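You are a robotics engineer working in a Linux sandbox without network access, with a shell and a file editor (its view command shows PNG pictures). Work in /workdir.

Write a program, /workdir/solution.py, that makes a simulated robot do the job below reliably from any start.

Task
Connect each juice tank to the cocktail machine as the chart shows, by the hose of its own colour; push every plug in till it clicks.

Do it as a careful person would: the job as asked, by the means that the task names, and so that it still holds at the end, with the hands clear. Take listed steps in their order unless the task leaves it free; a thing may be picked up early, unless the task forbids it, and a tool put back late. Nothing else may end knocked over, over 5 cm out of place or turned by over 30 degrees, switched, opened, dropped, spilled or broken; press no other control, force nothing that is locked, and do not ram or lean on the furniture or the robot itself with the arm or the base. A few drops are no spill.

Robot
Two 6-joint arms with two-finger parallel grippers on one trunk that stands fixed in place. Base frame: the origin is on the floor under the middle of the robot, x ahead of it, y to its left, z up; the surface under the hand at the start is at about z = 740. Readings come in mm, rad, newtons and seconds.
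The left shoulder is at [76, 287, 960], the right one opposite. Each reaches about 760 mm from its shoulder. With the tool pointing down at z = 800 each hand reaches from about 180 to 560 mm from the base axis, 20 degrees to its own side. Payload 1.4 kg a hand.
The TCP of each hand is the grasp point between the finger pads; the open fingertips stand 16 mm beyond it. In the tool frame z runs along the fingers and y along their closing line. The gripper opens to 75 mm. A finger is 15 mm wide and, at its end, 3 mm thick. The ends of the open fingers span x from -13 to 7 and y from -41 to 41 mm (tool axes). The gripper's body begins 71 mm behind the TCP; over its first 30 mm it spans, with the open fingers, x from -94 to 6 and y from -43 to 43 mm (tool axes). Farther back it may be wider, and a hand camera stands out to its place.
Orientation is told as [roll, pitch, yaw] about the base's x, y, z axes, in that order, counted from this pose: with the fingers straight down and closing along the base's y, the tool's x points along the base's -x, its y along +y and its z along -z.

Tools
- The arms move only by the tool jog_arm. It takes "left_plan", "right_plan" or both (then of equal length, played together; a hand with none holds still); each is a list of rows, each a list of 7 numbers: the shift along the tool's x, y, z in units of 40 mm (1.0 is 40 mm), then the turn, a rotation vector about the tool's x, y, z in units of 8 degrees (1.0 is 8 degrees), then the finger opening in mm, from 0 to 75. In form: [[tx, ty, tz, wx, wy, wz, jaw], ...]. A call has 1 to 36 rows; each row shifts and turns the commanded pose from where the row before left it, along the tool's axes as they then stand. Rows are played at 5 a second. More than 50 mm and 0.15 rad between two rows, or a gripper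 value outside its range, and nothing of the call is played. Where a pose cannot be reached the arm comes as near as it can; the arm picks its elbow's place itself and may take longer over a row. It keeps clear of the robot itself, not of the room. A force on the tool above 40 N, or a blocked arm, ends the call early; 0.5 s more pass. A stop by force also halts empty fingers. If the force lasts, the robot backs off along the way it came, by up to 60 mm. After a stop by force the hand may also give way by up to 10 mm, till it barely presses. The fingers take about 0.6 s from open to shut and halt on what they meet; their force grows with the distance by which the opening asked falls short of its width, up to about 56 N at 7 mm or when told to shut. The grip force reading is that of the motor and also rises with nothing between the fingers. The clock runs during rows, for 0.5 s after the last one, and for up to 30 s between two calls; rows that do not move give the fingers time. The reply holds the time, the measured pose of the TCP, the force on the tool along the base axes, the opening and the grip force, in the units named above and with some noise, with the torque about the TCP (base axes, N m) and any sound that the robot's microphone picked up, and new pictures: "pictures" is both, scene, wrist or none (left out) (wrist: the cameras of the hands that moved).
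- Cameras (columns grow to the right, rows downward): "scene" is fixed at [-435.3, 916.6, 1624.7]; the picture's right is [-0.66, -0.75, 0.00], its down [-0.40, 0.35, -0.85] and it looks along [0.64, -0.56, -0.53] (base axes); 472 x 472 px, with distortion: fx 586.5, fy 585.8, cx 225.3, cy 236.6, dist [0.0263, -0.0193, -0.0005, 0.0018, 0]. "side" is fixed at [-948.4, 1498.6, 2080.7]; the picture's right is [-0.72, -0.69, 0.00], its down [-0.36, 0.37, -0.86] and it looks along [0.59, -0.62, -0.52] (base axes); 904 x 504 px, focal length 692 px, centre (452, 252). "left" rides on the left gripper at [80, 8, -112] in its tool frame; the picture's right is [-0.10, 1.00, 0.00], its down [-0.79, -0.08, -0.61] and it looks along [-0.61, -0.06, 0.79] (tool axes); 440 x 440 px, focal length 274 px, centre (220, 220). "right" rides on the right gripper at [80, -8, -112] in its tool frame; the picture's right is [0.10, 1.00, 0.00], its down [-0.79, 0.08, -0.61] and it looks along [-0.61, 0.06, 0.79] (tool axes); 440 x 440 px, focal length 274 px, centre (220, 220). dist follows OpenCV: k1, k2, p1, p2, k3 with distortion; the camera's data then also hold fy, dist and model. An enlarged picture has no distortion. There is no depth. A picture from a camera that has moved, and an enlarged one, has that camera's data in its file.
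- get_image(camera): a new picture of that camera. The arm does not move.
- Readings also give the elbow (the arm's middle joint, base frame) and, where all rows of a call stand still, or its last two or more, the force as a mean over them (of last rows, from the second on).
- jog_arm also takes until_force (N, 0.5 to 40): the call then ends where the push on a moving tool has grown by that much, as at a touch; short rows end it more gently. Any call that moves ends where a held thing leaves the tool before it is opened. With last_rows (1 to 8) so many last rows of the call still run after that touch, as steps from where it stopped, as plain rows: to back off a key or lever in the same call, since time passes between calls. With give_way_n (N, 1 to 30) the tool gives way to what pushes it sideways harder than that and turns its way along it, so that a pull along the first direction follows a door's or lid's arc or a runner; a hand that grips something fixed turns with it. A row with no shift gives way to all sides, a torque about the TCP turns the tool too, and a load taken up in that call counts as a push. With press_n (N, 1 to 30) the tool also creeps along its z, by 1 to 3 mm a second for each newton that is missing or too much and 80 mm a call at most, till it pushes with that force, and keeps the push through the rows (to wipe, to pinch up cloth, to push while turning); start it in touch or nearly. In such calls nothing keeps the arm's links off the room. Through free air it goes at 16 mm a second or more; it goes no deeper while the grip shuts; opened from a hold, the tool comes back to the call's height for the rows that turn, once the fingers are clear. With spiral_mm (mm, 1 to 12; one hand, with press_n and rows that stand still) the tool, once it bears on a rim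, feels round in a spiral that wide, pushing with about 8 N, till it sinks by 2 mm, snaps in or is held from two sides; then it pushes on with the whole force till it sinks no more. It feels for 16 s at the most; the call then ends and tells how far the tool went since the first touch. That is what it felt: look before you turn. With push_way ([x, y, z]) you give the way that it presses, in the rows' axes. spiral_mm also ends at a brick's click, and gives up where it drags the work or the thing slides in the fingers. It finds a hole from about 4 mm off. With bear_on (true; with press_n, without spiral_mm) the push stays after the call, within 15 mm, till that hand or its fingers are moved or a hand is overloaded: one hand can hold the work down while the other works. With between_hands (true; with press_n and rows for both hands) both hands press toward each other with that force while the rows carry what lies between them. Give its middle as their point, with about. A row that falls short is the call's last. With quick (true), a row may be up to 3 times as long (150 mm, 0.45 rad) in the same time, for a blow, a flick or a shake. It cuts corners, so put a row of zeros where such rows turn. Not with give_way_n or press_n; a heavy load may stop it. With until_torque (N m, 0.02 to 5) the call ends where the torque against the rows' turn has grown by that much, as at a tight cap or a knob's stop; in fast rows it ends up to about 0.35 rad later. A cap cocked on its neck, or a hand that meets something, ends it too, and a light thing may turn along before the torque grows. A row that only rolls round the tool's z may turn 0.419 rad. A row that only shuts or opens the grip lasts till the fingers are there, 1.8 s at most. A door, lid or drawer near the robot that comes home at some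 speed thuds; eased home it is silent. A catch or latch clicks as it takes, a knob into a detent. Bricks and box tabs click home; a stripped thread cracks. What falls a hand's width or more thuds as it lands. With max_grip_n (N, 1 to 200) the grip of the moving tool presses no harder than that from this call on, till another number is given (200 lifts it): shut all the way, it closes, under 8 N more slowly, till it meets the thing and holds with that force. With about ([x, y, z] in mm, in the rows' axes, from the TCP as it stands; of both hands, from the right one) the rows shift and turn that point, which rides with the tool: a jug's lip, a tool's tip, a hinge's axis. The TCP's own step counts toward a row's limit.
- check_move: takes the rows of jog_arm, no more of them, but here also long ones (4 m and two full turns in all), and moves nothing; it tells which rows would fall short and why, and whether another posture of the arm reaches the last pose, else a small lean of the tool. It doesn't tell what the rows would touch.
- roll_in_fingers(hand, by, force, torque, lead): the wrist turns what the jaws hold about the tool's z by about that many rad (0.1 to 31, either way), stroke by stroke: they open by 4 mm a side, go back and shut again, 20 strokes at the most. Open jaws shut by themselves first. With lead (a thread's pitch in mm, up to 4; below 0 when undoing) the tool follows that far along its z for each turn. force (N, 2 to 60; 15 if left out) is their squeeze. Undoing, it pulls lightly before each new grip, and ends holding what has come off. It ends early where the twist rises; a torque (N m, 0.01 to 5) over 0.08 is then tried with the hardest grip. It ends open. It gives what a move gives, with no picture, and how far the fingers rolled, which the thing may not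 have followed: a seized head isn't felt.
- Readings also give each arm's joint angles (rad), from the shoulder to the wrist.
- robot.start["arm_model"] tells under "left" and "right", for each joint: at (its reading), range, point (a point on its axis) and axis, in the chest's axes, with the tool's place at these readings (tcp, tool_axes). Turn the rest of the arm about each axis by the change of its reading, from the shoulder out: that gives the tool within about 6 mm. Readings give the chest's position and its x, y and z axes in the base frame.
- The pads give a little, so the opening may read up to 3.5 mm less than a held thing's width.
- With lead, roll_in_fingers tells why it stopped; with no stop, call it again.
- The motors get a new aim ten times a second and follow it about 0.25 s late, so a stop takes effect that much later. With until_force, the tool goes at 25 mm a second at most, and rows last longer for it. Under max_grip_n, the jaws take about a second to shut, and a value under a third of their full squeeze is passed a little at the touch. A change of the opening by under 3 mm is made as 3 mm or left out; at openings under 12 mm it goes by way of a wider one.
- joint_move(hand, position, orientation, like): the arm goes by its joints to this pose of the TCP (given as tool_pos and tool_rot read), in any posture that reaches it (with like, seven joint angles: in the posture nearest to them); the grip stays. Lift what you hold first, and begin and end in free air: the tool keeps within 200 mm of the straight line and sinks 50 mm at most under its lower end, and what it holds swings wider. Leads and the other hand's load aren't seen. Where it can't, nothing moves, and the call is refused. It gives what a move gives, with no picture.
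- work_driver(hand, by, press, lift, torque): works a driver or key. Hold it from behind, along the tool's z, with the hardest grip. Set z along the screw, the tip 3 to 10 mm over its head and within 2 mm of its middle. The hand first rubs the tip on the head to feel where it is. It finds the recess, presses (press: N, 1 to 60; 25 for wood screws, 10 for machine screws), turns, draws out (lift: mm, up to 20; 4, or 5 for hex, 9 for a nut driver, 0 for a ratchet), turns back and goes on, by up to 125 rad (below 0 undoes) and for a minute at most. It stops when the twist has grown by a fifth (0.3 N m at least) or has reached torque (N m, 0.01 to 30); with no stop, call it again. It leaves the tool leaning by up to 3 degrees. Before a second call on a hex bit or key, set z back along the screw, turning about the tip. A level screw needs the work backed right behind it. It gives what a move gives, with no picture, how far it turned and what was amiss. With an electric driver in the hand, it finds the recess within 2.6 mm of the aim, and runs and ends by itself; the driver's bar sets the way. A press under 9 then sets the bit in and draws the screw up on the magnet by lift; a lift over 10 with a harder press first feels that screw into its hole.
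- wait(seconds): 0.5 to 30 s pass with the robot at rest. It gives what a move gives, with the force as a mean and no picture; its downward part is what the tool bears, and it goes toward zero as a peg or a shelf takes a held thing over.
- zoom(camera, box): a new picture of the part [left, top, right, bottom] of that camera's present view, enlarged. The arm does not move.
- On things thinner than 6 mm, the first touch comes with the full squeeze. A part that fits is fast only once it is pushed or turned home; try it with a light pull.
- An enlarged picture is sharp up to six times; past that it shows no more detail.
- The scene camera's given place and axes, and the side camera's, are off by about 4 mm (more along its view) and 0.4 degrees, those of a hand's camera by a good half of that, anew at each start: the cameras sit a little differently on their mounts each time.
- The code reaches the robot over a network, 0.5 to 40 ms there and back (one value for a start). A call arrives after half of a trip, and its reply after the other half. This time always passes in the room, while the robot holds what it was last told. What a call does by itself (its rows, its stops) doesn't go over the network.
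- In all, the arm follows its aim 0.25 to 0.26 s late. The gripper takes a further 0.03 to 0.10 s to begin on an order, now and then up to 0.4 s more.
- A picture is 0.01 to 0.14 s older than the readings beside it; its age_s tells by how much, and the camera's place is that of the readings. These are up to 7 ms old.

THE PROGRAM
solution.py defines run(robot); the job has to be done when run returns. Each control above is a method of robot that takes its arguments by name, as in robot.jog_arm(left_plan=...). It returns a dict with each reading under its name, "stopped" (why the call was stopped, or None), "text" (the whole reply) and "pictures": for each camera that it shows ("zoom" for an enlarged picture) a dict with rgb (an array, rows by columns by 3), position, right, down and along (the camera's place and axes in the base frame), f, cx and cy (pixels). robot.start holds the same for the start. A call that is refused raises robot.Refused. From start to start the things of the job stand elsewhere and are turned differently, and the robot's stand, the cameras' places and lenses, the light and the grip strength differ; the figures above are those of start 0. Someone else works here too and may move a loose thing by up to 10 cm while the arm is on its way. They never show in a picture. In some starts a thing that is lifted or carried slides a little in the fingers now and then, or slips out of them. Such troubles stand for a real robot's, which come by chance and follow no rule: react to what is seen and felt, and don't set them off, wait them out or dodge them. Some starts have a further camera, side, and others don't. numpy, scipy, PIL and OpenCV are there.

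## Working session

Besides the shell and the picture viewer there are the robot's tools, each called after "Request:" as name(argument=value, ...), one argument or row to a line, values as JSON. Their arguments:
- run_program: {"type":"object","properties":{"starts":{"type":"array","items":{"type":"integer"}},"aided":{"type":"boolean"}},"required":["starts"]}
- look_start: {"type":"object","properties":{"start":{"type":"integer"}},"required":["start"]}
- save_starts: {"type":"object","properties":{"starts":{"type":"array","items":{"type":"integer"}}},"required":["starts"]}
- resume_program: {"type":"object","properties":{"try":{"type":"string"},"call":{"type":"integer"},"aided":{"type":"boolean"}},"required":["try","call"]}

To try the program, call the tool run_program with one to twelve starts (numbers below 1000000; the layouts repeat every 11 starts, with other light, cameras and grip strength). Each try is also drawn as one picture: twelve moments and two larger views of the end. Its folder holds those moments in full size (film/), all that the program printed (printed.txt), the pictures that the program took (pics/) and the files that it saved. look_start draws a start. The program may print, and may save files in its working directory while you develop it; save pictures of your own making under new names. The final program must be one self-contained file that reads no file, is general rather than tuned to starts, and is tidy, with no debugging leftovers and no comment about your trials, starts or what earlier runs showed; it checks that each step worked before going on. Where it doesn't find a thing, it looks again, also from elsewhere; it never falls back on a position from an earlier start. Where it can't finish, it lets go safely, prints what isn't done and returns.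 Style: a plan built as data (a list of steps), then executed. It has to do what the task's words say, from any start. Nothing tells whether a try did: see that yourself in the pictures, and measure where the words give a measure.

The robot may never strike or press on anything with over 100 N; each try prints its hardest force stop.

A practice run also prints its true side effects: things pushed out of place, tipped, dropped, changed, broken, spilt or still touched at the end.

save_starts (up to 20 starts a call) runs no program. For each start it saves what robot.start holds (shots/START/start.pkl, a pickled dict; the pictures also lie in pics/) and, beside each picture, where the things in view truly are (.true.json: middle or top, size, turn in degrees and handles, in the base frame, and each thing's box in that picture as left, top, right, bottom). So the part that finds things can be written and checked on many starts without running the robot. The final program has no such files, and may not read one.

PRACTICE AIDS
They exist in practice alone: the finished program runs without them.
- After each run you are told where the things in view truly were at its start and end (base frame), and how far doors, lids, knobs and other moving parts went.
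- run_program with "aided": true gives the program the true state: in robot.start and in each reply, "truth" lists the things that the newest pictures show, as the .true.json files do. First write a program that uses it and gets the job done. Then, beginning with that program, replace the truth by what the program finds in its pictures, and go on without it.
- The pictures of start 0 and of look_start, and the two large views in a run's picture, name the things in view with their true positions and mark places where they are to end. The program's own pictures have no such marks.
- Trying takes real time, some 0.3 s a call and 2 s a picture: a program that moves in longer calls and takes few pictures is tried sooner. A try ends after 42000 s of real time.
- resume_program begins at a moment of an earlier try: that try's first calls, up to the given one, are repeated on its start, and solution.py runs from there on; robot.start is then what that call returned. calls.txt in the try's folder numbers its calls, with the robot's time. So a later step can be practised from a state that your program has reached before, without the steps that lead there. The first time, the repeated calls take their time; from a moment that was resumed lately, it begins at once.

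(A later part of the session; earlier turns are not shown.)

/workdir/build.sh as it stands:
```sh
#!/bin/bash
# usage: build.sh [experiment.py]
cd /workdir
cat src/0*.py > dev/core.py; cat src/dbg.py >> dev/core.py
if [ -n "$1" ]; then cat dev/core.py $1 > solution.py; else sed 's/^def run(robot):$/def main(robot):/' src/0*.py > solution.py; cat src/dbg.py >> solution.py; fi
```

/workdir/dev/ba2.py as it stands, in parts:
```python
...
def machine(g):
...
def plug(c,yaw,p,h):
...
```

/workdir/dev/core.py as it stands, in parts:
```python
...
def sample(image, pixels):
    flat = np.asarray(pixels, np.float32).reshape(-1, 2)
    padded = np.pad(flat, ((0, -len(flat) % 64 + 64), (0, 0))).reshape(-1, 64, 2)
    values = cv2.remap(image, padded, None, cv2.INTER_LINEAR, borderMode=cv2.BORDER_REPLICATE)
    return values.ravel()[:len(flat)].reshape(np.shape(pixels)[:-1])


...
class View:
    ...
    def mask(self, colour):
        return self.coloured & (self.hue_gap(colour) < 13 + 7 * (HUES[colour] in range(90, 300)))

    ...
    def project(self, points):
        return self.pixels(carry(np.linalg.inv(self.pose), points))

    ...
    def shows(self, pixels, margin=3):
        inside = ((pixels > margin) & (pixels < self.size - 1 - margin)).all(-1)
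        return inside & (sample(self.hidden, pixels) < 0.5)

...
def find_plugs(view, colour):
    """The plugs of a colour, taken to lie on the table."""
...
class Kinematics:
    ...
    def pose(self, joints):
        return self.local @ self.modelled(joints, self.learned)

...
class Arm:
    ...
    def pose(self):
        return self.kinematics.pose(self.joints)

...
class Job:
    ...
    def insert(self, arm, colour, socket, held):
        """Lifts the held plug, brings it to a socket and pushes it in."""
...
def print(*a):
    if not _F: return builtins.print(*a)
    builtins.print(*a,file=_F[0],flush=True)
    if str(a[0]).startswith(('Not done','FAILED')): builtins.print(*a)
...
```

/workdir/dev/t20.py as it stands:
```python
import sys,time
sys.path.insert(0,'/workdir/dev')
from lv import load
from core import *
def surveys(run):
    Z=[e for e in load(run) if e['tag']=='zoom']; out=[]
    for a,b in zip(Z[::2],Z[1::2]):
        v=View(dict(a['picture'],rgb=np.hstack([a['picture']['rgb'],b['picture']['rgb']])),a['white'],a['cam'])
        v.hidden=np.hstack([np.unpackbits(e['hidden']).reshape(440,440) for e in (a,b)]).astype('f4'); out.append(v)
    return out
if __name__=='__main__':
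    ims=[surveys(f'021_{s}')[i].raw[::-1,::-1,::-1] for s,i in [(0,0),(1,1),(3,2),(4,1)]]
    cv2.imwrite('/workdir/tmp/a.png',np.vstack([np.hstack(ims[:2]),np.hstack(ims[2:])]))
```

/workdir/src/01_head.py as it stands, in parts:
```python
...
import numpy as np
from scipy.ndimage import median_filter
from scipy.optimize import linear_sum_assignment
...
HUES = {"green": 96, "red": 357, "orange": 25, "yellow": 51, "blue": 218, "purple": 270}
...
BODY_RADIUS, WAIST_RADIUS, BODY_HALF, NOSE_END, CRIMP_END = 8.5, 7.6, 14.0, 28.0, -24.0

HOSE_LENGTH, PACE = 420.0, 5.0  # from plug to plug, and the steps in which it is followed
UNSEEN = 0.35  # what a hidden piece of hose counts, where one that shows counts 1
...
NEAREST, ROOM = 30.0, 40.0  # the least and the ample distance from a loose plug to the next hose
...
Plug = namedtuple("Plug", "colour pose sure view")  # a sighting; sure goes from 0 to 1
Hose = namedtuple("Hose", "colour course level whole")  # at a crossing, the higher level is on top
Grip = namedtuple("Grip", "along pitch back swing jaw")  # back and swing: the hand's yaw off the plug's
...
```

```bash
cd /workdir && cat > src/05b_hoses.py <<'E'
# ---------------------------------------------------------------- loose hoses
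# Places on the table are complex numbers here: x + iy.

def place_of(pose):
    return complex(*pose[:2, 3])


def table_pixels(view, places):
    return view.project(np.stack([places.real, places.imag, np.full(places.shape, 6.0)], -1))


def trace(plug, length):
    """The likeliest course of the hose that leaves a plug, and how well the picture shows it."""
    view, bends = plug.view, np.radians([0, 5, -5, 12, -12, 24, -24])
    own = cv2.GaussianBlur(view.mask(plug.colour).astype(np.float32), (0, 0), 3)
    layer = np.maximum(own, np.float32(UNSEEN) * view.coloured)
    axis = complex(*plug.pose[:2, 0]) * np.arange(0, -CRIMP_END, PACE)
    courses, scores = place_of(plug.pose) + np.array([-axis, axis]), np.zeros(2)
    while courses.shape[1] * PACE <= length:
        ways = np.outer(courses[:, -1] - courses[:, -2], np.exp(1j * bends))
        places = courses[:, -1:] + ways
        pixels = table_pixels(view, places)
        gains = np.where(view.shows(pixels), sample(layer, pixels), UNSEEN) - 2 * bends ** 2
        scores, places, ways = (scores[:, None] + gains).ravel(), places.ravel(), ways.ravel()
        order = np.argsort(-scores)
        cells = (places / 2).round() + 1000 * ways.round()
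        kept = order[np.sort(np.unique(cells[order], return_index=True)[1])[:600]]
        courses, scores = np.c_[courses[kept // len(bends)], places[kept]], scores[kept]
    return courses[0], scores[0] / courses.shape[1]


def find_hoses(view, colours):
    """The hoses that can be followed from one plug to the other."""
    for colour in colours:
        plugs = sorted(find_plugs(view, colour), key=lambda plug: -plug.sure)[:2]
        traces = [trace(plug, HOSE_LENGTH / 2 - 2 * PACE if plugs[1:] else HOSE_LENGTH) for plug in plugs]
        view.scores = getattr(view, "scores", {}) | {colour: [round(float(s), 2) for _, s in traces]}  # DBG
        if sum(score for _, score in traces) > 0.7:
            course = np.concatenate([course[::way] for (course, _), way in zip(traces, (1, -1))])
            pixels = table_pixels(view, course[:-1, None] + np.outer(np.diff(course), np.linspace(0, 1, 9)))
            strength = sample(view.layer(colour), pixels)
            usual = median_filter(strength.max(1), 9).clip(0.5 * np.median(strength) + 0.01)
            level = minimum_filter(strength.min(1), 3) / usual
            yield Hose(colour, course, np.where(view.shows(pixels).all(1), level, np.nan))


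def crossings(first, second):
    """For each piece of two lines: 1 or -1 if the second crosses to the left or right, else 0."""
    def cross(a, b):
        return (np.conj(a) * b).imag

    along, across, gap = np.diff(first)[:, None], np.diff(second), second[:-1] - first[:-1, None]
    area = cross(along, across) + 1e-9
    shares = np.array([cross(gap, across), cross(gap, along)]) / area
    return np.sign(area) * ((shares >= 0) & (shares < 1)).all(0)


def twists(first, second):
    """How many half turns two hoses make round each other, or one round itself.

    Each hose is thought to go on straight to the machine. There, and where it is hidden, a
    crossing counts the way that helps.
    """
    lines = [np.r_[1j * hose.course[0].imag, hose.course, 1j * hose.course[-1].imag] for hose in (first, second)]
    signs = crossings(*lines)
    if first is second:
        signs = np.triu(signs, 2)
    over = np.sign(np.subtract.outer(*(np.r_[np.nan, hose.level, np.nan] for hose in (first, second))))
    turns = (signs * over)[signs != 0]
    return max(abs(np.nansum(turns)) - np.isnan(turns).sum(), len(turns) % 2)


def disorder(hose, others, lane):
    """How badly a hose lies: tangled, or on the inner side of where its lane begins."""
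    sign, inner = lane
    ends, flanks = np.sort(sign * hose.course[[[0, -1], [20, -21]]].imag)
    lacks = inner + np.array([0, ROOM]) - np.minimum(ends, flanks + 45)
    return 200 * sum(twists(hose, other) for other in others + [hose]) + \
        (lacks[0] > 0) * (25 + 0.5 * lacks)[lacks > 0].sum()


E
sed -i 's/HOSE_LENGTH, PACE = 420.0/HOSE_LENGTH, PACE = 435.0/; s/import median_filter/import median_filter, minimum_filter/; s/colour course level whole/colour course level/' src/01_head.py
./build.sh; cat > dev/t21.py <<'E'
import sys,time
sys.path.insert(0,'/workdir/dev')
from t20 import *
from itertools import combinations_with_replacement as cwr
def paint(v,H):
    im=v.raw[...,::-1].copy()
    for h in H:
        px=table_pixels(v,h.course).round().astype(int)
        for a,b,l in zip(px,px[1:],h.level): cv2.line(im,tuple(a.tolist()),tuple(b.tolist()),(255,255,255) if l>.7 else (0,0,0) if l<=.7 else (255,0,255),1)
    return im
def describe(H):
    out=[]
    for a,b in cwr(H,2):
        S=crossings(a.course,b.course); S=np.triu(S,2) if a is b else S
        if S.any() or twists(a,b): out.append(f"{a.colour[0]}{b.colour[0]}={twists(a,b):.0f}"+''.join(f"({a.level[i]:.2f},{b.level[j]:.2f})" for i,j in np.argwhere(S)).replace('0.','.'))
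    return ' '.join(out)
if __name__=='__main__':
  ims={}
  for s in (0,1,3,4,6,8):
    for i,v in enumerate(surveys(f'021_{s}')):
        H=list(find_hoses(v,HUES)); ims[s,i]=paint(v,H)[::-1,::-1]
        print(s,i,''.join(h.colour[0] for h in H),describe(H),[(c[0],x) for c,x in v.scores.items() if len(x)==1])
  ims=[ims[k] for k in [(6,1),(8,0),(8,2),(1,1)]]
  cv2.imwrite('/workdir/tmp/a.png',np.vstack([np.hstack(ims[:2]),np.hstack(ims[2:])]))
E
python3 dev/t21.py
```

```text
0 0 gro gg=9(.93,.00)(.93,.00)(.93,.00)(.87,.88)(.91,.89)(.89,.88)(.91,.88)(.88,.88)(.91,.95)(.95,.95)(.84,.86)(.94,.98)(.92,.98)(.98,.95)(.95,.92)(.95,.87)(.95,.88)(.94,.87)(.94,.88)(.92,.88)(.91,.00) rr=7(.88,.95)(.88,.97)(.96,.95)(.95,.97)(.96,.95)(.96,.99)(.00,.93)(.00,.93)(.00,.92)(.82,.92)(.93,.93)(.91,.90)(.98,.00)(.98,.50)(.02,.00)(.02,.50)(.00,.50)(.00,.50)(.00,.50) ro=2(.93,.00)(.00,.96) oo=2(.96,.96)(.96,.95)(.96,.95)(.00,.57)(.91,.98)(.95,.95)(.00,.00) [('g', [0.77])]
0 1 roybp rr=0(.00,.00)(.00,.00)(.92,.90)(.91,.91)(nan,nan)(nan,nan)(nan,nan)(nan,nan)(nan,nan)(nan,nan)(nan,nan)(nan,nan)(nan,nan)(nan,nan)(nan,nan)(nan,nan)(nan,nan)(nan,nan)(nan,nan)(nan,nan)(nan,nan)(nan,nan)(nan,nan)(nan,nan)(nan,nan)(nan,nan)(nan,nan)(nan,nan)(nan,nan)(nan,nan)(nan,nan)(nan,nan)(nan,nan)(nan,nan)(nan,nan)(nan,nan)(nan,nan)(nan,nan)(nan,nan)(nan,nan)(nan,nan)(nan,nan)(nan,nan)(nan,nan)(nan,nan)(nan,nan)(nan,nan)(nan,nan)(nan,nan)(nan,nan)(nan,nan)(nan,nan)(nan,nan)(nan,.10)(nan,nan)(nan,nan)(nan,nan)(nan,nan)(nan,.10)(nan,nan)(nan,nan)(nan,nan)(nan,.10)(nan,nan)(nan,nan)(nan,nan)(nan,nan)(nan,nan)(nan,nan)(nan,nan)(nan,nan)(nan,.10)(nan,nan)(nan,.10)(nan,nan)(nan,.10)(nan,.00)(nan,.26) ro=2(.00,.95)(.85,.00) oo=3(1.00,.00)(.95,.95)(.95,.93)(.90,.94)(.94,.92)(.95,.92)(.91,.91)(.92,.98)(.91,.92)(.92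,.00)(.92,.00)(.00,.00)(.00,.00) yy=2(1.00,.00)(.00,.00)(.90,.94)(.91,.92)(.92,.89)(.96,.94)(.90,.93)(.90,.96)(.91,.96)(.93,.94)(.93,.91)(.93,.90)(.95,.91)(.93,.02)(.93,.00)(.93,.00)(.93,1.00)(.89,.00)(.89,.00)(.89,.00)(.89,1.00)(.02,.00)(.02,.00)(.02,1.00)(.00,.00)(.00,1.00)(.00,1.00)(.00,1.00) yb=0(.94,.00)(.91,.00) bb=0(.80,.87)(.80,.87)(.82,.87)(.89,.84)(.89,.85)(.89,.85)(.84,.85)(.82,.81)(.94,.97)(.94,.94)(.94,.96)(.94,.91)(.97,.94)(.96,.91)(.96,.96)(.96,.98)(.94,.96)(.94,.92)(.96,.92)(.00,.97) pp=1(1.00,.00)(1.00,.00)(1.00,.00)(nan,nan)(nan,nan)(nan,nan)(nan,nan)(nan,nan)(nan,nan)(nan,nan)(nan,nan)(nan,nan)(nan,nan)(nan,nan)(nan,nan)(nan,nan)(nan,nan)(nan,nan)(nan,nan)(nan,nan)(nan,nan)(nan,nan)(nan,nan)(nan,nan)(nan,nan)(nan,nan)(nan,nan)(nan,nan)(nan,nan)(nan,nan)(nan,nan)(nan,nan)(nan,nan)(nan,nan)(nan,nan)(nan,nan)(nan,nan)(nan,nan)(nan,nan)(nan,nan)(nan,nan)(nan,nan)(nan,nan)(nan,nan)(nan,nan)(nan,nan)(nan,nan)(nan,nan)(nan,nan)(nan,nan)(nan,nan)(nan,nan)(nan,nan)(nan,nan)(nan,nan)(nan,nan)(nan,nan)(nan,nan)(nan,nan)(nan,nan)(nan,nan)(nan,nan)(nan,nan)(nan,nan)(.00,nan)(nan,nan)(nan,nan)(nan,nan)(nan,nan)(nan,nan)(nan,nan)(nan,nan)(.88,.90)(.90,.88)(.90,.84)(.88,.84)(.00,.97) [('b', [0.79])]
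0 2 oybp oo=0(.93,.00)(.93,.00)(.07,.00)(.94,.93)(.96,.98)(.61,nan)(.61,nan)(.61,nan)(.61,nan)(.61,nan)(.61,nan)(.05,nan)(.05,nan)(.05,nan)(.05,nan)(.05,nan)(nan,nan)(nan,nan)(nan,nan)(nan,nan)(nan,nan)(nan,nan)(nan,nan)(nan,nan)(nan,nan)(nan,nan)(nan,nan)(nan,nan)(nan,nan)(nan,nan)(nan,nan)(nan,nan)(nan,nan)(nan,nan)(nan,nan)(nan,nan)(nan,nan)(nan,nan)(nan,nan)(nan,nan)(nan,nan)(nan,nan)(nan,nan)(nan,nan)(nan,nan)(nan,nan)(nan,nan)(nan,nan)(nan,nan)(nan,nan)(nan,nan)(nan,nan)(nan,nan)(nan,.00)(nan,nan)(nan,nan)(nan,nan)(nan,nan)(nan,nan)(nan,.00)(nan,nan)(nan,nan)(nan,nan)(nan,nan)(nan,nan)(nan,nan)(nan,nan)(nan,nan)(nan,nan)(nan,.00)(nan,nan)(nan,nan)(nan,nan)(nan,.00)(nan,nan)(nan,nan)(nan,nan)(nan,nan)(nan,nan)(nan,.00)(nan,nan)(nan,.00)(nan,nan)(nan,.00)(nan,nan)(nan,nan)(nan,nan)(nan,nan) yy=5(.33,.00)(.91,.90)(.91,.90)(.90,.90)(.90,.94)(.90,.94)(.94,.94)(.93,.92)(.93,.91)(.94,.94)(.94,.94)(.94,.94)(.96,.00)(.75,.00) yb=0(.95,.00)(.94,.00) bb=2(1.00,.00)(1.00,.00)(.94,.92)(.91,.91)(.91,.89)(.91,.89)(.85,.95)(.84,.91) pp=13(.48,.00)(.48,.00)(.48,.00)(.48,.00)(.48,.97)(.48,.94)(.00,.00)(.00,.00)(.00,.97)(.00,.94)(.00,.00)(.00,.97)(.00,.94)(.00,.97)(.00,.94)(.00,.94)(.85,.91)(.86,.89)(.86,.88)(.91,.93)(.92,.92)(.92,.94)(.93,.93)(.00,nan) [('p', [0.77])]
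1 0 groy gg=0(.00,.00)(.00,.00)(.90,.86)(.93,.92)(.93,.92)(.93,.92)(.93,nan)(.93,nan)(.93,nan)(.93,nan)(.93,nan)(.93,nan)(.93,nan)(.93,nan)(.92,.92)(.92,.92)(.92,nan)(.92,nan)(.92,nan)(.92,nan)(.92,nan)(.92,nan)(.92,nan)(.92,nan)(.92,.92)(.92,nan)(.92,nan)(.92,nan)(.92,nan)(.92,nan)(.92,nan)(.92,nan)(.92,nan)(.92,nan)(.92,nan)(.92,nan)(.92,nan)(.92,nan)(.92,nan)(.92,nan)(.92,nan)(.92,nan)(.92,nan)(.92,nan)(.92,nan)(.92,nan)(.92,nan)(.92,nan)(nan,nan)(nan,nan)(nan,nan)(nan,nan)(nan,nan)(nan,nan)(nan,nan)(nan,nan)(nan,nan)(nan,nan)(nan,nan)(nan,nan)(nan,nan)(nan,nan)(nan,nan)(nan,nan)(nan,nan)(nan,nan)(nan,nan)(nan,nan)(nan,nan)(nan,nan)(nan,nan)(nan,nan)(nan,nan)(nan,nan)(nan,.87)(nan,.84)(nan,.91)(nan,nan)(nan,nan)(nan,nan)(nan,nan)(nan,nan)(nan,.87)(nan,.90)(nan,.93)(nan,nan)(nan,nan)(nan,nan)(nan,nan)(nan,.87)(nan,.84)(nan,.91)(nan,nan)(nan,nan)(nan,nan)(nan,.87)(nan,.87)(nan,.90)(nan,.93)(nan,nan)(nan,nan)(nan,.87)(nan,.87)(nan,.84)(nan,.91)(nan,nan)(nan,.87)(nan,.87)(nan,.84)(nan,.90)(nan,.93)(nan,.87)(nan,.87)(nan,.84)(nan,.90)(nan,.91)(nan,.87)(nan,.84)(nan,.90)(nan,.91)(nan,.93)(.87,.84)(.87,.90)(.87,.91)(.87,.93)(.87,.90)(.87,.91)(.87,.93)(.84,.91)(.84,.93)(.90,.93)(.87,.91)(.87,.94)(.00,.73) rr=2(.01,.00)(.96,.92)(.95,.93)(.94,.92)(.24,.89)(.90,.92)(.90,.92)(.91,.92)(.89,.89)(.92,.96)(.92,.95)(.92,.91)(.94,.95)(.94,.91)(.96,.91)(.00,.00)(.00,.96) ro=0(.95,.00)(.89,.00) oo=7(.47,.04)(.47,.04)(.47,.05)(.47,.26)(.47,1.00)(.47,.77)(.47,.01)(.04,.05)(.04,.26)(.04,1.00)(.04,.77)(.04,.01)(.04,.26)(.04,1.00)(.04,.77)(.04,.01)(.05,1.00)(.05,.77)(.05,.01)(.26,.77)(.26,.01)(1.00,.01)(.93,.94)(.01,.95)(.98,.89)(.86,.49)(.94,.00)(.97,.96)(.97,.94)(.97,.94)(.97,.94)(.97,.94)(.97,.94)(.97,.94)(.96,.94)(.96,.94)(.94,.94)(.00,.01)(.00,.01) oy=0(.01,.94)(.01,.90) yy=6(.00,.85)(.00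,.86)(.86,.92)(.98,.91)(.98,.92)(.98,.97)(.94,.91)(.94,.97)(.91,.92)(.91,.97)(.94,.96)(.94,.97)(.95,.97)(.93,.93) []
1 1 roybp rr=1(.00,.87)(.94,.95)(.93,.96)(.93,.92)(.94,.92)(.96,.92)(nan,.00)(nan,nan)(nan,.00)(nan,nan)(nan,.00)(nan,nan)(nan,nan)(nan,nan)(nan,nan)(nan,nan)(nan,.45)(nan,nan)(nan,nan)(nan,nan)(nan,nan)(nan,nan)(nan,.45)(nan,nan)(nan,.45)(nan,nan)(nan,.45)(.89,.00)(.00,1.00) ro=0(.93,.00)(.92,.00) oo=2(.52,.00)(.60,.92)(.60,.94)(.60,.96)(.88,.94)(.88,.96)(.92,.96)(.95,.95)(.01,.01)(.93,.36)(.98,.00)(.98,.00)(.98,.00)(.02,.00)(.02,.00)(.00,.00)(.00,.76) oy=0(.01,.95)(.01,.94) yy=2(.85,.00)(.96,.74)(.96,.96)(.96,.94)(.94,.94)(.96,.94)(.90,.88)(.90,.87)(.94,.94)(.95,.89)(.93,.98)(.93,.97)(.95,.97)(.97,.97)(.97,.72) bb=1(.33,.00)(.00,.00)(.88,.87)(.88,.94)(.88,.94)(.87,.95)(.87,.94)(.87,.94)(.87,.94)(.95,.94)(.95,.94)(.94,.94)(.94,.94)(.94,.96)(.94,.92)(.96,.92)(.95,.94)(.95,.97)(.95,.97)(.96,.96)(.96,.89) pp=0(.80,.00)(.93,.92)(.94,.94)(.94,.90)(.94,.90)(.90,.88)(nan,nan)(nan,nan)(nan,nan)(nan,nan)(nan,nan)(nan,nan)(nan,nan)(nan,nan)(nan,nan)(nan,nan)(nan,nan)(nan,nan)(nan,nan)(nan,nan)(nan,nan)(nan,nan)(nan,nan)(nan,nan)(nan,nan)(nan,nan)(nan,nan)(nan,nan)(nan,nan)(nan,nan)(nan,nan)(nan,nan)(nan,nan)(nan,nan)(nan,nan)(nan,.53)(nan,nan)(nan,nan)(nan,nan)(nan,nan)(nan,nan)(nan,nan)(nan,nan)(nan,nan)(nan,nan)(nan,nan)(nan,nan)(nan,nan)(nan,nan)(nan,.53)(nan,nan)(nan,nan)(nan,nan)(nan,nan)(nan,nan)(nan,nan)(nan,nan)(nan,nan)(nan,nan)(nan,nan)(nan,nan)(nan,nan)(nan,nan)(nan,nan)(nan,nan)(nan,nan)(nan,nan)(nan,nan)(nan,nan)(nan,nan)(nan,nan)(nan,nan)(nan,nan)(nan,nan)(nan,nan)(nan,nan)(nan,nan)(nan,nan)(nan,nan)(nan,nan)(nan,nan)(nan,nan)(nan,nan)(nan,nan)(nan,nan)(nan,nan)(nan,nan)(nan,nan)(nan,.53)(nan,nan)(nan,nan)(nan,nan)(nan,nan)(nan,nan)(nan,nan)(nan,nan)(nan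,nan)(nan,nan)(nan,nan)(nan,nan)(nan,.53)(nan,nan)(nan,nan)(nan,nan)(nan,nan)(nan,nan)(nan,nan)(nan,nan)(nan,nan)(nan,nan)(nan,nan)(nan,.53)(nan,nan)(nan,nan)(nan,nan)(nan,nan)(nan,nan)(nan,nan)(nan,nan)(nan,nan)(nan,nan)(nan,nan)(nan,nan)(nan,nan)(nan,nan)(nan,nan)(nan,nan)(nan,nan)(nan,nan)(nan,nan)(nan,nan)(nan,.53)(nan,nan)(nan,nan)(nan,nan)(nan,nan)(nan,nan)(nan,nan)(nan,nan)(nan,nan)(nan,nan)(nan,nan)(nan,nan)(nan,nan)(nan,nan)(nan,nan)(nan,nan)(nan,nan)(nan,nan)(nan,.53)(nan,nan)(nan,nan)(nan,nan)(nan,nan)(nan,nan)(nan,nan)(nan,nan)(nan,.53)(nan,nan)(nan,nan)(nan,nan)(nan,nan)(nan,nan)(nan,nan)(nan,nan)(nan,nan)(nan,nan)(nan,nan)(nan,nan)(nan,nan)(nan,nan)(nan,.53)(nan,nan)(nan,nan)(nan,nan)(nan,nan)(nan,nan)(nan,.53)(nan,nan)(nan,nan)(nan,nan)(nan,nan)(nan,.53)(nan,nan)(nan,nan)(nan,nan)(nan,.53)(nan,nan)(nan,nan)(nan,nan)(nan,nan)(nan,nan)(nan,.53)(nan,nan)(nan,.53)(nan,.53)(.83,.84)(.88,.88)(.88,.00)(.00,.81) [('y', [0.84])]
1 2 ybp yy=0(.92,.00)(.03,.00)(.54,.55)(.97,.97)(.88,.88)(.97,.91)(.94,.89)(.93,.93)(.96,nan)(.93,nan)(.93,.64)(nan,nan)(nan,.64)(nan,.64)(.94,.96)(.95,.96)(.00,1.00)(.00,1.00) bb=3(.02,.01)(.02,.01)(.90,.88)(.85,.88)(.96,.93)(.93,.95)(.98,.96)(.98,.96)(.97,.96)(.04,.80)(.04,.80) pp=4(.38,.00)(.90,.94)(.90,.93)(.90,.93)(.93,.93)(.93,.93)(.94,.93)(.94,.95)(.94,.92)(.94,.92)(.95,.94)(.84,.82)(.82,.90)(.03,.00) [('o', [0.45]), ('p', [0.76])]
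3 0 gro gg=2(.84,.82)(.93,.94)(.95,.95)(.88,.88)(.88,.88)(.88,.88)(.87,.93)(.87,.93) rr=12(.84,.00)(.95,.95)(.95,.99)(.95,.99)(.95,.97)(.95,.94)(.95,.98)(.95,.99)(.95,.97)(.95,.94)(.95,.99)(.95,.97)(.95,.94)(.98,.99)(.98,.97)(.98,.94)(.99,.97)(.99,.94)(.99,.97)(.99,.94)(.89,.87)(.97,.96)(.88,.93)(.91,.00)(.91,.00)(.91,.00)(.91,.00)(.91,.00)(.96,.00)(.96,.00)(.96,.00)(.96,.00)(.00,.00)(.00,.00)(.00,.00)(.00,.00)(.00,.00)(.00,.00) oo=0(1.00,.00)(.93,.95)(.93,.99)(.93,.94)(.97,.95)(.97,.94)(.95,.99)(.95,.94)(.97,.88)(.97,.88)(.93,.88)(.88,.88)(.88,.88)(nan,nan)(nan,nan)(nan,nan)(nan,nan)(nan,nan)(nan,nan)(nan,nan)(nan,nan)(nan,nan)(nan,nan)(nan,nan)(nan,nan)(nan,nan)(nan,nan)(nan,nan)(nan,nan)(nan,nan)(nan,nan)(nan,nan)(nan,nan)(nan,nan)(nan,nan)(nan,nan)(nan,nan)(nan,nan)(nan,nan)(nan,nan)(nan,nan)(nan,nan)(nan,nan)(nan,nan)(nan,nan)(nan,nan)(nan,nan)(nan,nan)(nan,nan)(nan,nan)(nan,nan)(nan,nan)(nan,nan)(nan,nan)(nan,nan)(nan,nan)(nan,nan)(nan,nan)(nan,nan)(nan,nan)(nan,nan)(nan,nan)(nan,nan)(nan,nan)(nan,nan)(nan,nan)(nan,nan)(nan,nan)(nan,nan)(nan,nan)(nan,nan)(nan,nan)(nan,nan)(nan,nan)(nan,nan)(nan,nan)(nan,nan)(nan,nan)(nan,nan)(nan,nan)(nan,nan)(nan,nan)(nan,nan)(nan,nan)(nan,nan)(nan,nan)(nan,nan)(nan,.64)(.95,.90)(.92,.00) [('y', [0.34])]
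3 1 roybp rr=3(.27,.00)(.00,.19)(.95,.91)(.94,.93)(nan,nan)(.87,.95)(.87,.79)(.87,.89)(.95,.79)(.92,.92)(.94,.92)(.97,.97)(.96,.97)(.93,.93)(.93,.94) oo=6(.14,.00)(.95,.95)(.93,.95)(.94,.95)(.94,.96)(.94,.95)(.94,.95)(.94,.96)(.94,.95)(.94,.95)(.95,.95)(.95,.95)(.96,.95)(.95,.93) yy=4(.01,.06)(.01,.96)(.89,.87)(.89,.89)(.87,.87)(.87,.89)(.86,.91)(.92,.97)(.91,.96)(.91,.97)(.95,.92)(.00,.41) bb=2(.92,.00)(.00,.00)(.95,.91)(.90,.91)(.92,.95)(.77,.89)(.89,.94)(.89,.91)(.89,.91)(.94,.93)(.94,.91)(.94,.90)(.94,.91)(.94,.90)(.93,.91)(.91,.90)(.29,.95)(.00,.95)(.00,.95)(.00,.95)(.02,.95) bp=2(.00,.95)(.93,.00) pp=1(.00,.00)(.92,.90)(.90,.74)(.90,.74)(.91,.74)(.74,.77)(.74,.82)(.96,.92)(.90,.93)(.00,.78) []
3 2 oybp oo=2(.03,.00)(.93,.93)(.93,.94)(.93,.94)(.91,.95)(.91,.95)(.91,.95)(.94,.95)(.94,.95)(.95,.95)(.50,.83)(.56,.48)(.92,.94)(1.00,.00)(1.00,.00)(1.00,.11)(.99,.00)(.99,.11)(.36,.00)(.36,.11)(.00,.11)(.00,.11)(.00,.11) yy=2(.44,.00)(.44,.93)(.44,.97)(.05,.00)(.05,.97)(.00,.21)(.00,.93)(.00,.97)(.94,.94)(.94,.97)(.94,.97)(.93,.93)(.93,.93)(.93,.93)(.94,.94)(.96,.94)(.96,.93)(.96,.93)(.95,.92)(.94,.93)(.93,.00) bb=2(.91,.90)(.93,.89)(.94,.92)(.90,.92)(.00,.01)(.94,.96)(.94,.97)(.93,.97)(.91,.91)(.91,.92)(.97,.00)(.97,.00)(.01,.00)(.01,.00)(.00,.00)(.00,.00) bp=2(.00,.88)(.90,.00) pp=6(.33,.00)(.33,.00)(.33,.00)(.00,.00)(.00,.78)(.89,.92)(.94,.89)(.94,.90)(.94,.90)(.94,.90)(.94,.90)(.94,.90)(.94,.90)(.89,.90)(.89,.90)(.90,.90)(.91,.91)(.89,.89)(.89,.91)(.93,.91)(.00,.00) []
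4 0 gro gg=2(.91,.00)(.91,.00)(.93,.91)(.93,.94)(.92,.89)(.91,.94)(.98,.92)(.93,.95)(.94,.95)(.89,.84)(.00,.00) rr=2(.96,.97)(.97,.98)(.97,.97)(.97,.97)(.97,.96)(.97,.97)(.97,.97)(.97,.96)(.98,.97)(.98,.96)(.97,.96)(.92,.91)(.91,.91)(.95,.95)(.89,.95)(.89,.97)(.91,.97)(.90,.94)(.91,.95)(.86,.05)(.86,.00)(.88,.00)(1.00,.00)(.05,.00)(.00,.58) oo=0(.00,.00)(.00,.88)(.97,.97)(.97,.97)(.97,.97)(.91,.89)(.91,.92)(.91,.92)(.92,.92)(.77,nan)(.77,nan)(.77,nan)(nan,nan)(nan,nan)(nan,nan)(nan,nan)(nan,nan)(nan,nan)(nan,nan)(nan,nan)(nan,nan)(nan,nan)(nan,nan)(nan,nan)(nan,.23)(nan,nan)(nan,nan)(nan,nan)(nan,nan)(nan,nan)(nan,nan)(nan,nan)(nan,nan)(nan,nan)(nan,nan)(nan,nan)(nan,.23)(nan,nan)(nan,nan)(nan,nan)(nan,nan)(nan,nan)(nan,nan)(nan,nan)(nan,nan)(nan,nan)(nan,nan)(nan,.23)(nan,nan)(nan,nan)(nan,nan)(nan,nan)(nan,nan)(nan,nan)(nan,nan)(nan,nan)(nan,nan)(nan,nan)(nan,.23)(nan,nan)(nan,nan)(nan,nan)(nan,nan)(nan,nan)(nan,nan)(nan,nan)(nan,nan)(nan,nan)(nan,nan)(nan,.23)(nan,nan)(nan,nan)(nan,nan)(nan,nan)(nan,nan)(nan,nan)(nan,nan)(nan,nan)(nan,nan)(nan,nan)(nan,.23)(nan,nan)(nan,nan)(nan,nan)(nan,nan)(nan,nan)(nan,nan)(nan,nan)(nan,nan)(nan,nan)(nan,.23)(nan,nan)(nan,nan)(nan,nan)(nan,nan)(nan,nan)(nan,nan)(nan,nan)(nan,nan)(nan,.23)(nan,nan)(nan,nan)(nan,nan)(nan,nan)(nan,nan)(nan,nan)(nan,nan)(nan,nan)(nan,.23)(nan,nan)(nan,nan)(nan,nan)(nan,nan)(nan,nan)(nan,nan)(nan,nan)(nan,.23)(nan,nan)(nan,nan)(nan,nan)(nan,nan)(nan,nan)(nan,nan)(nan,nan)(nan,.23)(nan,nan)(nan,nan)(nan,nan)(nan,nan)(nan,nan)(nan,nan)(nan,nan)(nan,.23)(nan,nan)(nan,nan)(nan,nan)(nan,nan)(nan,nan)(nan,.23)(nan,nan)(nan,.23)(nan,nan)(nan,.23)(.90,.88)(.88,.88)(.94,.93)(.94,.00)(.94,.00)(.94,.00)(.94,.00)(.94,.00)(.94,.00)(.93,.00)(.93,.00)(.93,.00)(.00,.00)(.00,.00)(.00,.00) [('g', [0.76]), ('y', [0.33])]
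4 1 roybp rr=2(.49,.00)(.00,.00)(.00,.92)(.00,.98)(.00,.92)(.00,.98)(.00,.98)(.93,.96)(.95,.93)(nan,nan)(nan,nan)(nan,nan)(nan,nan)(.89,.89)(.89,.89)(.95,.97) oo=2(.66,.00)(.00,.00)(.00,.97)(.95,.93)(.95,.95)(.95,.96)(.96,.95)(.96,.96)(.93,.96)(.93,.94)(nan,nan)(nan,.57)(nan,.11)(nan,.57)(.94,.96)(.94,.95)(.93,.94)(.00,.00)(.00,.00) yy=6(.06,.00)(.92,.94)(.92,.95)(.95,.95)(.94,.95)(.95,.92)(.94,.91)(.91,.84)(.91,.00)(.83,.08)(.84,.00)(.92,.00)(.92,.00)(.01,.00)(.00,.00)(.00,.00) yb=0(.00,.93)(.00,.97) yp=0(.88,.00)(.91,.00) bb=0(.93,.93)(.94,.96)(.94,.93)(.94,.98)(.93,.95)(.93,.98)(.96,.93)(.95,.98)(.94,.93)(.89,.93)(.89,.93)(.93,.92)(.06,.09)(.06,nan)(.06,nan)(.06,nan)(.06,nan)(.06,nan)(.09,nan)(.09,nan)(nan,nan)(nan,nan) bp=2(.00,.89)(.93,.00) pp=3(.00,.00)(.93,.92)(.93,.93)(.93,.92)(.91,.93)(.91,.92)(.92,.92)(.93,.00)(.89,.00)(.08,.88)(.92,.92)(.92,.93)(.94,.93)(.94,.91)(.93,.91)(.00,.00)(.00,.00) [('b', [0.77])]
4 2 oybp oo=1(1.00,.00)(1.00,.00)(1.00,.97)(1.00,.94)(1.00,.93)(.98,.94)(.98,.93)(.97,.93)(.93,.95)(.97,.97)(.97,.97)(.92,.57)(.92,nan)(.96,nan)(.96,nan)(.97,nan)(.97,nan)(.57,nan)(.57,nan)(nan,nan)(nan,.00)(nan,nan)(nan,nan)(nan,nan)(nan,nan)(nan,nan)(nan,nan)(nan,nan)(nan,nan)(nan,nan)(nan,nan)(nan,nan)(nan,nan)(nan,nan)(nan,nan)(nan,nan)(nan,nan)(nan,nan)(nan,.00)(nan,.00)(nan,.00) yy=11(.05,.00)(.98,.94)(.95,.93)(.94,.92)(.96,.95)(.96,.97)(.97,.91)(.97,.77)(.97,.00)(.96,.77)(.96,.00)(.91,.00)(.99,.00)(.64,.00)(.00,.01) yb=0(.00,.91)(.00,.94) yp=0(.95,.00)(.97,.00) bb=2(.22,.16)(.22,.16)(.24,.89)(.96,.93)(.94,1.00)(.00,.00)(.00,.91)(.91,.96)(.95,.95)(.95,.92)(.92,.94)(.92,.94)(.92,.94)(.94,.96)(.99,.08)(.83,.12) bp=2(.96,.00)(.00,.91) pp=12(1.00,.00)(.85,.93)(.00,.84)(.86,.92)(.91,.92)(.92,.91)(.92,.91)(.92,.94)(.92,.98)(.91,.91)(.91,.94)(.91,.94)(.91,.94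)(.91,.94)(.91,.98)(.91,.94)(.91,.98)(.94,.98)(.00,.64)(.00,.64) []
6 0 groy gg=1(.00,.00)(.98,.95)(.95,.90)(.88,.83)(.85,.83)(.83,.83)(.85,.92)(.85,.89)(.93,.91)(.92,.89)(.06,nan)(.06,nan)(.06,nan)(nan,nan)(nan,nan)(nan,nan)(nan,nan) rr=1(.25,.00)(.25,.00)(.95,.95)(.95,.98)(.94,.98)(.94,.94) oo=4(1.00,.00)(.00,.79)(.94,.97)(.90,.92)(.90,.95)(.90,.92)(.92,.92)(.92,.92)(.92,.89)(.91,.92)(.91,.89)(.92,.95)(.92,.92)(.92,.89)(.88,.92)(.93,.97)(.92,.93)(.91,.95)(.91,.00)(.95,.00)(.95,.00)(.95,.00)(.00,.00)(.00,.00)(.00,1.00) oy=1(.01,.03) yy=0(.91,.00)(.91,.00)(.90,.93)(.94,.96)(.96,nan)(.96,nan)(.96,nan)(.96,nan)(.96,nan)(.96,nan)(.96,nan)(.96,nan)(.96,nan)(.96,nan)(.96,nan)(.96,nan)(.96,nan)(.96,nan)(.96,nan)(.96,nan)(.96,nan)(.96,nan)(.96,nan)(.96,nan)(nan,nan)(nan,nan)(nan,nan)(nan,nan)(nan,nan)(nan,nan)(nan,nan)(nan,nan)(nan,nan)(nan,nan)(nan,nan)(nan,nan)(nan,nan)(nan,nan)(nan,nan)(nan,nan)(nan,nan)(nan,nan)(nan,nan)(nan,nan)(nan,nan)(nan,nan)(nan,nan)(nan,nan)(nan,nan)(nan,nan)(nan,nan)(nan,nan)(nan,nan)(nan,nan)(nan,nan)(nan,nan)(nan,nan)(nan,nan)(nan,nan)(nan,nan)(nan,nan)(nan,nan)(nan,nan)(nan,nan)(nan,nan)(nan,nan)(nan,nan)(nan,nan)(nan,nan)(nan,nan)(nan,nan)(nan,nan)(nan,nan)(nan,nan)(nan,nan)(nan,nan)(nan,nan)(nan,nan)(nan,nan)(nan,nan)(nan,nan)(nan,nan)(nan,nan)(nan,nan)(nan,nan)(nan,nan)(nan,nan)(nan,nan)(nan,nan)(nan,nan)(nan,nan)(nan,nan)(nan,nan)(nan,nan)(nan,nan)(nan,nan)(nan,nan)(nan,nan)(nan,nan)(nan,nan)(nan,nan)(nan,nan)(nan,nan)(nan,nan)(nan,nan)(nan,nan)(nan,nan)(nan,nan)(nan,nan)(nan,nan)(nan,nan)(nan,nan)(nan,nan)(nan,nan)(nan,nan)(nan,nan)(nan,nan)(nan,nan)(nan,nan)(nan,nan)(nan,nan)(nan,nan)(nan,nan)(nan,nan)(nan,nan)(nan,nan)(nan,nan)(nan,nan)(nan,nan)(nan,nan)(nan,nan)(nan,nan)(nan,nan)(nan,nan)(nan,nan)(nan,nan)(nan,nan)(nan,nan)(nan,nan)(nan,nan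)(nan,nan)(nan,nan)(nan,nan)(nan,nan)(nan,nan)(nan,nan)(nan,nan)(nan,nan)(nan,nan)(nan,nan)(nan,nan)(nan,nan)(nan,nan)(nan,nan)(nan,nan)(nan,nan)(nan,nan)(nan,nan)(nan,nan)(nan,nan)(nan,nan)(nan,nan)(nan,nan)(nan,nan)(nan,nan)(nan,nan)(nan,nan)(nan,nan)(nan,nan)(nan,nan)(nan,nan)(nan,nan)(nan,nan)(nan,nan)(nan,nan)(nan,nan)(nan,nan)(nan,nan)(nan,nan)(nan,nan)(nan,nan)(nan,nan)(nan,nan)(nan,nan)(nan,nan)(nan,nan)(nan,nan)(nan,nan)(nan,nan)(nan,nan)(nan,nan)(nan,nan)(nan,nan)(nan,nan)(nan,nan)(nan,nan)(nan,nan)(nan,nan)(nan,nan)(nan,nan)(nan,nan)(nan,nan)(nan,nan)(nan,nan)(nan,nan)(nan,nan)(nan,nan)(nan,nan)(nan,nan)(nan,nan)(nan,nan)(nan,nan)(nan,nan)(nan,nan)(nan,nan)(nan,nan)(nan,nan)(nan,nan)(nan,nan)(nan,nan)(nan,nan)(nan,nan)(nan,nan)(nan,nan)(nan,nan)(nan,nan)(nan,nan)(nan,nan)(nan,nan)(nan,nan)(nan,nan)(nan,nan)(nan,.98)(nan,.95)(nan,.93)(nan,nan)(nan,nan)(nan,nan)(nan,nan)(nan,nan)(nan,nan)(nan,nan)(nan,nan)(nan,nan)(nan,nan)(nan,.98)(nan,.99)(nan,.93)(nan,.93)(nan,nan)(nan,nan)(nan,nan)(nan,nan)(nan,nan)(nan,nan)(nan,nan)(nan,nan)(nan,nan)(nan,nan)(nan,.99)(nan,.95)(nan,.93)(nan,nan)(nan,nan)(nan,nan)(nan,nan)(nan,nan)(nan,nan)(nan,nan)(nan,nan)(nan,nan)(nan,nan)(nan,.95)(nan,.93)(nan,nan)(nan,nan)(nan,nan)(nan,nan)(nan,nan)(nan,nan)(nan,nan)(nan,nan)(nan,nan)(nan,.98)(nan,.93)(nan,.93)(nan,nan)(nan,nan)(nan,nan)(nan,nan)(nan,nan)(nan,nan)(nan,nan)(nan,nan)(nan,.98)(nan,.99)(nan,.93)(nan,nan)(nan,nan)(nan,nan)(nan,nan)(nan,nan)(nan,nan)(nan,nan)(nan,nan)(nan,.99)(nan,.95)(nan,nan)(nan,nan)(nan,nan)(nan,nan)(nan,nan)(nan,nan)(nan,nan)(nan,.98)(nan,.95)(nan,.93)(nan,nan)(nan,nan)(nan,nan)(nan,nan)(nan,nan)(nan,nan)(nan,nan)(nan,.99)(nan,.93)(nan,.93)(nan,nan)(nan,nan)(nan,nan)(nan,nan)(nan,nan)(nan,nan)(nan,.98)(nan,.95)(nan,.93)(nan,nan)(nan,nan)(nan,nan)(nan,nan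)(nan,nan)(nan,nan)(nan,.99)(nan,.93)(nan,nan)(nan,nan)(nan,nan)(nan,nan)(nan,nan)(nan,.98)(nan,.95)(nan,.93)(nan,nan)(nan,nan)(nan,nan)(nan,nan)(nan,.98)(nan,.99)(nan,.93)(nan,nan)(nan,nan)(nan,nan)(nan,nan)(nan,.99)(nan,.95)(nan,.93)(nan,nan)(nan,nan)(nan,nan)(nan,.98)(nan,.95)(nan,.93)(nan,nan)(nan,nan)(nan,nan)(nan,.99)(nan,.93)(nan,.93)(nan,nan)(nan,nan)(nan,nan)(nan,.95)(nan,.93)(nan,nan)(nan,nan)(nan,nan)(nan,.93)(nan,nan)(nan,nan)(nan,.98)(nan,.93)(nan,nan)(nan,.98)(nan,.99)(nan,nan)(nan,.99)(nan,.95)(nan,.98)(nan,.95)(nan,.93)(nan,.99)(nan,.93)(nan,.93)(nan,.95)(nan,.93)(.98,.93)(.99,.93)(.83,.00)(.83,.97)(.02,.00)(.00,.00)(.00,.97) [('g', [0.74])]
6 1 oybp oo=3(.20,.00)(.20,.00)(.20,.00)(.20,.28)(.95,.95)(.97,.98)(.95,.94)(.95,.95)(.95,.93)(.97,.25) oy=1(.01,.95) yy=8(.05,.99)(.00,.00)(.00,.05)(.00,.99)(.00,.05)(.00,.99)(.00,.99)(.91,.95)(.89,.95)(.89,.94)(.98,.95)(.83,.00) yb=0(.94,.00) bb=4(.94,.92)(.83,.87)(.86,.94)(.89,.94)(.97,.90)(.94,.95)(.94,.94)(.00,.34) pp=0(.00,.00)(.86,.90)(.86,.89)(.96,.89)(.77,nan)(.77,nan)(.77,nan)(.77,nan)(.77,nan)(nan,nan)(nan,nan)(nan,nan)(nan,nan)(nan,nan)(nan,nan)(nan,nan)(nan,nan)(nan,nan)(nan,nan)(nan,nan)(nan,nan)(nan,nan)(nan,nan)(nan,nan)(nan,nan)(nan,nan)(nan,.87)(nan,.87)(nan,nan)(nan,nan)(nan,nan)(nan,nan)(nan,nan)(nan,.87)(nan,.87)(nan,nan)(nan,nan)(nan,nan)(nan,nan)(nan,nan)(nan,.87)(nan,nan)(nan,nan)(nan,nan)(nan,nan)(nan,nan)(nan,nan)(nan,nan)(nan,nan)(nan,nan)(nan,.87)(nan,nan)(nan,nan)(nan,nan)(nan,.87)(nan,.87)(nan,nan)(nan,nan)(nan,nan)(nan,.87)(nan,nan)(nan,nan)(nan,.87)(nan,nan)(nan,nan)(nan,.87)(nan,nan)(nan,.87)(nan,nan)(nan,.87)(nan,.87)(nan,.87)(.83,.83)(.89,.90) [('r', [0.53])]
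6 2 oybp oo=1(.32,.02)(.03,.02)(.02,.82)(.97,.95)(.97,.75)(.97,.84)(.95,.75)(.01,.01)(.90,.93)(.93,.90)(.93,.91)(nan,nan)(nan,nan)(nan,nan)(nan,nan)(nan,nan)(nan,nan)(nan,nan)(nan,nan)(nan,nan)(nan,nan)(nan,nan)(nan,nan)(nan,nan)(nan,nan)(nan,nan)(nan,nan)(nan,nan)(nan,nan)(nan,nan)(nan,nan)(nan,nan)(nan,nan)(nan,nan)(nan,nan)(nan,nan)(nan,nan)(nan,nan)(nan,nan)(nan,nan)(nan,nan)(nan,nan)(nan,nan)(nan,nan)(nan,nan)(nan,nan)(nan,nan)(nan,nan)(nan,nan)(nan,nan)(nan,nan)(nan,nan)(nan,nan)(nan,nan)(nan,nan)(nan,nan)(nan,nan)(nan,nan)(nan,nan)(nan,nan)(nan,nan)(nan,nan)(nan,nan)(nan,nan)(nan,nan)(.13,.00)(.13,.45)(.00,.00)(.00,.45)(.00,.00)(.00,.45) oy=1(.01,.95) yy=1(.00,.00)(.97,.94)(.96,.96)(.91,.93)(.96,.96)(.95,.96)(.00,.00)(.00,.00) yb=0(.95,.00) bb=2(.63,.00)(.63,.00)(.93,.93)(.86,.95)(.00,.94)(.91,.91)(.88,.91)(.94,.02)(.02,.01)(.01,.79) pp=2(.00,.85)(.94,.93)(.90,.92)(.87,.89)(.92,.91)(.00,.00)(.00,.70) []
8 0 gro gg=7(.00,.00)(.93,.90)(.93,.91)(.93,.88)(.94,.91)(.94,.88)(.90,.88)(.88,.92)(.94,.93)(.93,.93)(.92,.97)(.93,.92)(.93,.92)(.92,.94) rr=4(.00,.00)(.73,.88)(.94,.96)(.96,.92)(.96,.92)(.96,.93)(.96,.89)(.94,.92)(.94,.93)(.94,.89)(.92,.93)(.92,.89)(.92,.89)(.88,.93)(.20,.00)(.20,.23)(.00,.00)(.00,.23)(.00,.00)(.00,.23) oo=3(.94,.96)(.94,.95)(.94,.96)(.94,.96)(.94,.91)(.94,.83)(.94,.95)(.94,.96)(.94,.96)(.94,.91)(.94,.83)(.96,.96)(.96,.96)(.96,.91)(.96,.83)(.95,.96)(.95,.91)(.95,.83)(.96,.91)(.96,.83)(.96,.83)(.88,.85)(.88,.85)(.85,.85)(.92,.94)(.98,.97)(.97,.96)(.01,.16) [('y', [0.5])]
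8 1 roybp rr=0(.00,.00)(.00,.44)(.94,.97)(.97,.97)(.97,.96)(.97,.95)(.97,.96)(.97,.95)(.97,.95)(.96,.97)(.84,.90)(.84,.86)(.88,.91)(.00,nan)(.00,nan)(.00,nan)(.00,nan)(nan,nan)(nan,nan)(nan,nan)(nan,nan)(nan,nan)(nan,nan)(nan,nan)(nan,nan)(nan,nan)(nan,nan)(nan,nan)(nan,nan)(nan,nan)(nan,nan)(nan,nan)(nan,.71)(nan,.89)(nan,nan)(nan,nan)(nan,nan)(nan,.71)(nan,.89)(nan,nan)(nan,nan)(nan,.71)(nan,.89)(nan,nan)(nan,.71)(nan,.89)(nan,.71)(nan,.89)(nan,.89)(.96,.97)(.96,.97)(.96,.97)(.96,.97)(.97,.97)(.97,.97)(.97,.97)(.97,.97)(.97,.97)(.97,.97)(.97,.94)(.04,.23)(.04,.23) oo=12(1.00,.00)(.96,.98)(.96,.97)(.98,.97)(.98,.97)(.93,.88)(.94,.94)(.94,.94)(.93,.93)(.93,.93)(.93,.89)(.93,.93)(.93,.89)(.93,.89)(.88,.90)(.94,.00)(.94,.00)(.94,.01)(.94,.00)(.94,.01)(.94,.94)(.91,.00)(.91,.94)(.00,.00)(.00,.01)(.00,.94) yy=1(.00,.00)(.92,.93)(.96,.97)(.92,.97)(.92,.94)(.92,.90)(.93,.94)(.93,.90)(.93,.92)(.97,.90)(.97,.92)(.94,.92)(.92,.00)(.00,.00) bb=1(.87,nan)(.87,nan)(.87,nan)(.87,nan)(nan,nan)(nan,nan)(nan,nan)(nan,nan)(nan,nan)(nan,nan)(nan,nan)(nan,nan)(nan,nan)(nan,nan)(nan,nan)(nan,nan)(nan,nan)(nan,nan)(nan,nan)(nan,nan)(nan,nan)(nan,nan)(nan,.90)(nan,nan)(nan,.90)(nan,.90)(nan,.90)(.68,.00)(.68,.00)(.00,.00)(.00,.86)(.99,.00)(.99,.00)(.99,.01)(.99,1.00)(.97,.00)(.97,.01)(.97,1.00)(.00,.00)(.00,.01)(.00,1.00)(.00,.01)(.00,1.00)(.00,.01)(.00,1.00) bp=1(.00,.89) pp=0(.45,.00)(.45,.00)(.00,.08)(.00,.96)(.00,.95)(.00,.96)(.00,.95)(.08,.95)(.84,.85)(.84,.83)(.84,.86)(.84,.84)(.84,.86)(.84,.86)(.91,.83)(.91,.86)(.85,.86)(.84,.86)(.90,.87)(.90,.87)(.87,.87)(.68,.68)(.68,.87)(.68,.87)(.94,.96)(.95,.92)(.95,.93)(.95,nan)(.95,nan)(.95,nan)(.95,nan)(.95,nan)(.91,.93)(.91,nan)(.91,nan)(.91,nan)(.91,nan)(.91,nan)(.91,nan)(.92,nan)(.92,nan)(.92,nan)(.92,nan)(.92,nan)(.92,nan)(.93,nan)(.93,nan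)(.93,nan)(.93,nan)(.93,nan)(nan,nan)(nan,nan)(nan,nan)(nan,nan)(nan,nan)(nan,nan)(nan,nan)(nan,nan)(nan,nan)(nan,nan) [('p', [0.74])]
8 2 ybp yy=13(.82,.00)(.82,.00)(.82,.00)(.00,.93)(.00,.98)(.94,.92)(.94,.92)(.93,.92)(.92,.93)(.96,.94)(.96,.90)(.96,.90)(.97,.95)(.97,.90)(.97,.90)(.95,.91)(.95,.90)(.94,.90)(.95,.90)(.91,.90)(.97,.97)(.97,.97)(.97,.98)(.97,.97)(.97,.98)(.97,.98)(.87,.00)(.00,.00) bb=0(.76,.00)(.00,.99)(.97,.96)(.92,.87)(.88,.92)(.88,.92)(.88,.92)(.92,.92)(.92,nan)(.92,nan)(.92,nan)(.92,nan)(nan,nan)(nan,nan)(nan,nan)(nan,nan)(nan,nan)(nan,nan)(nan,nan)(nan,nan)(nan,nan)(nan,nan)(nan,nan)(nan,nan)(nan,nan)(nan,nan)(nan,nan)(nan,nan)(nan,nan)(.91,.00)(.92,.00)(.89,.92)(.89,.89)(.94,.89)(.00,.00)(.00,.78) bp=1(.00,.95) pp=2(.94,.89)(.92,.87)(.84,.94)(.90,.94)(.94,.32)(.94,.00)(.94,.00)(.00,.00) [('o', [0.38])]
```

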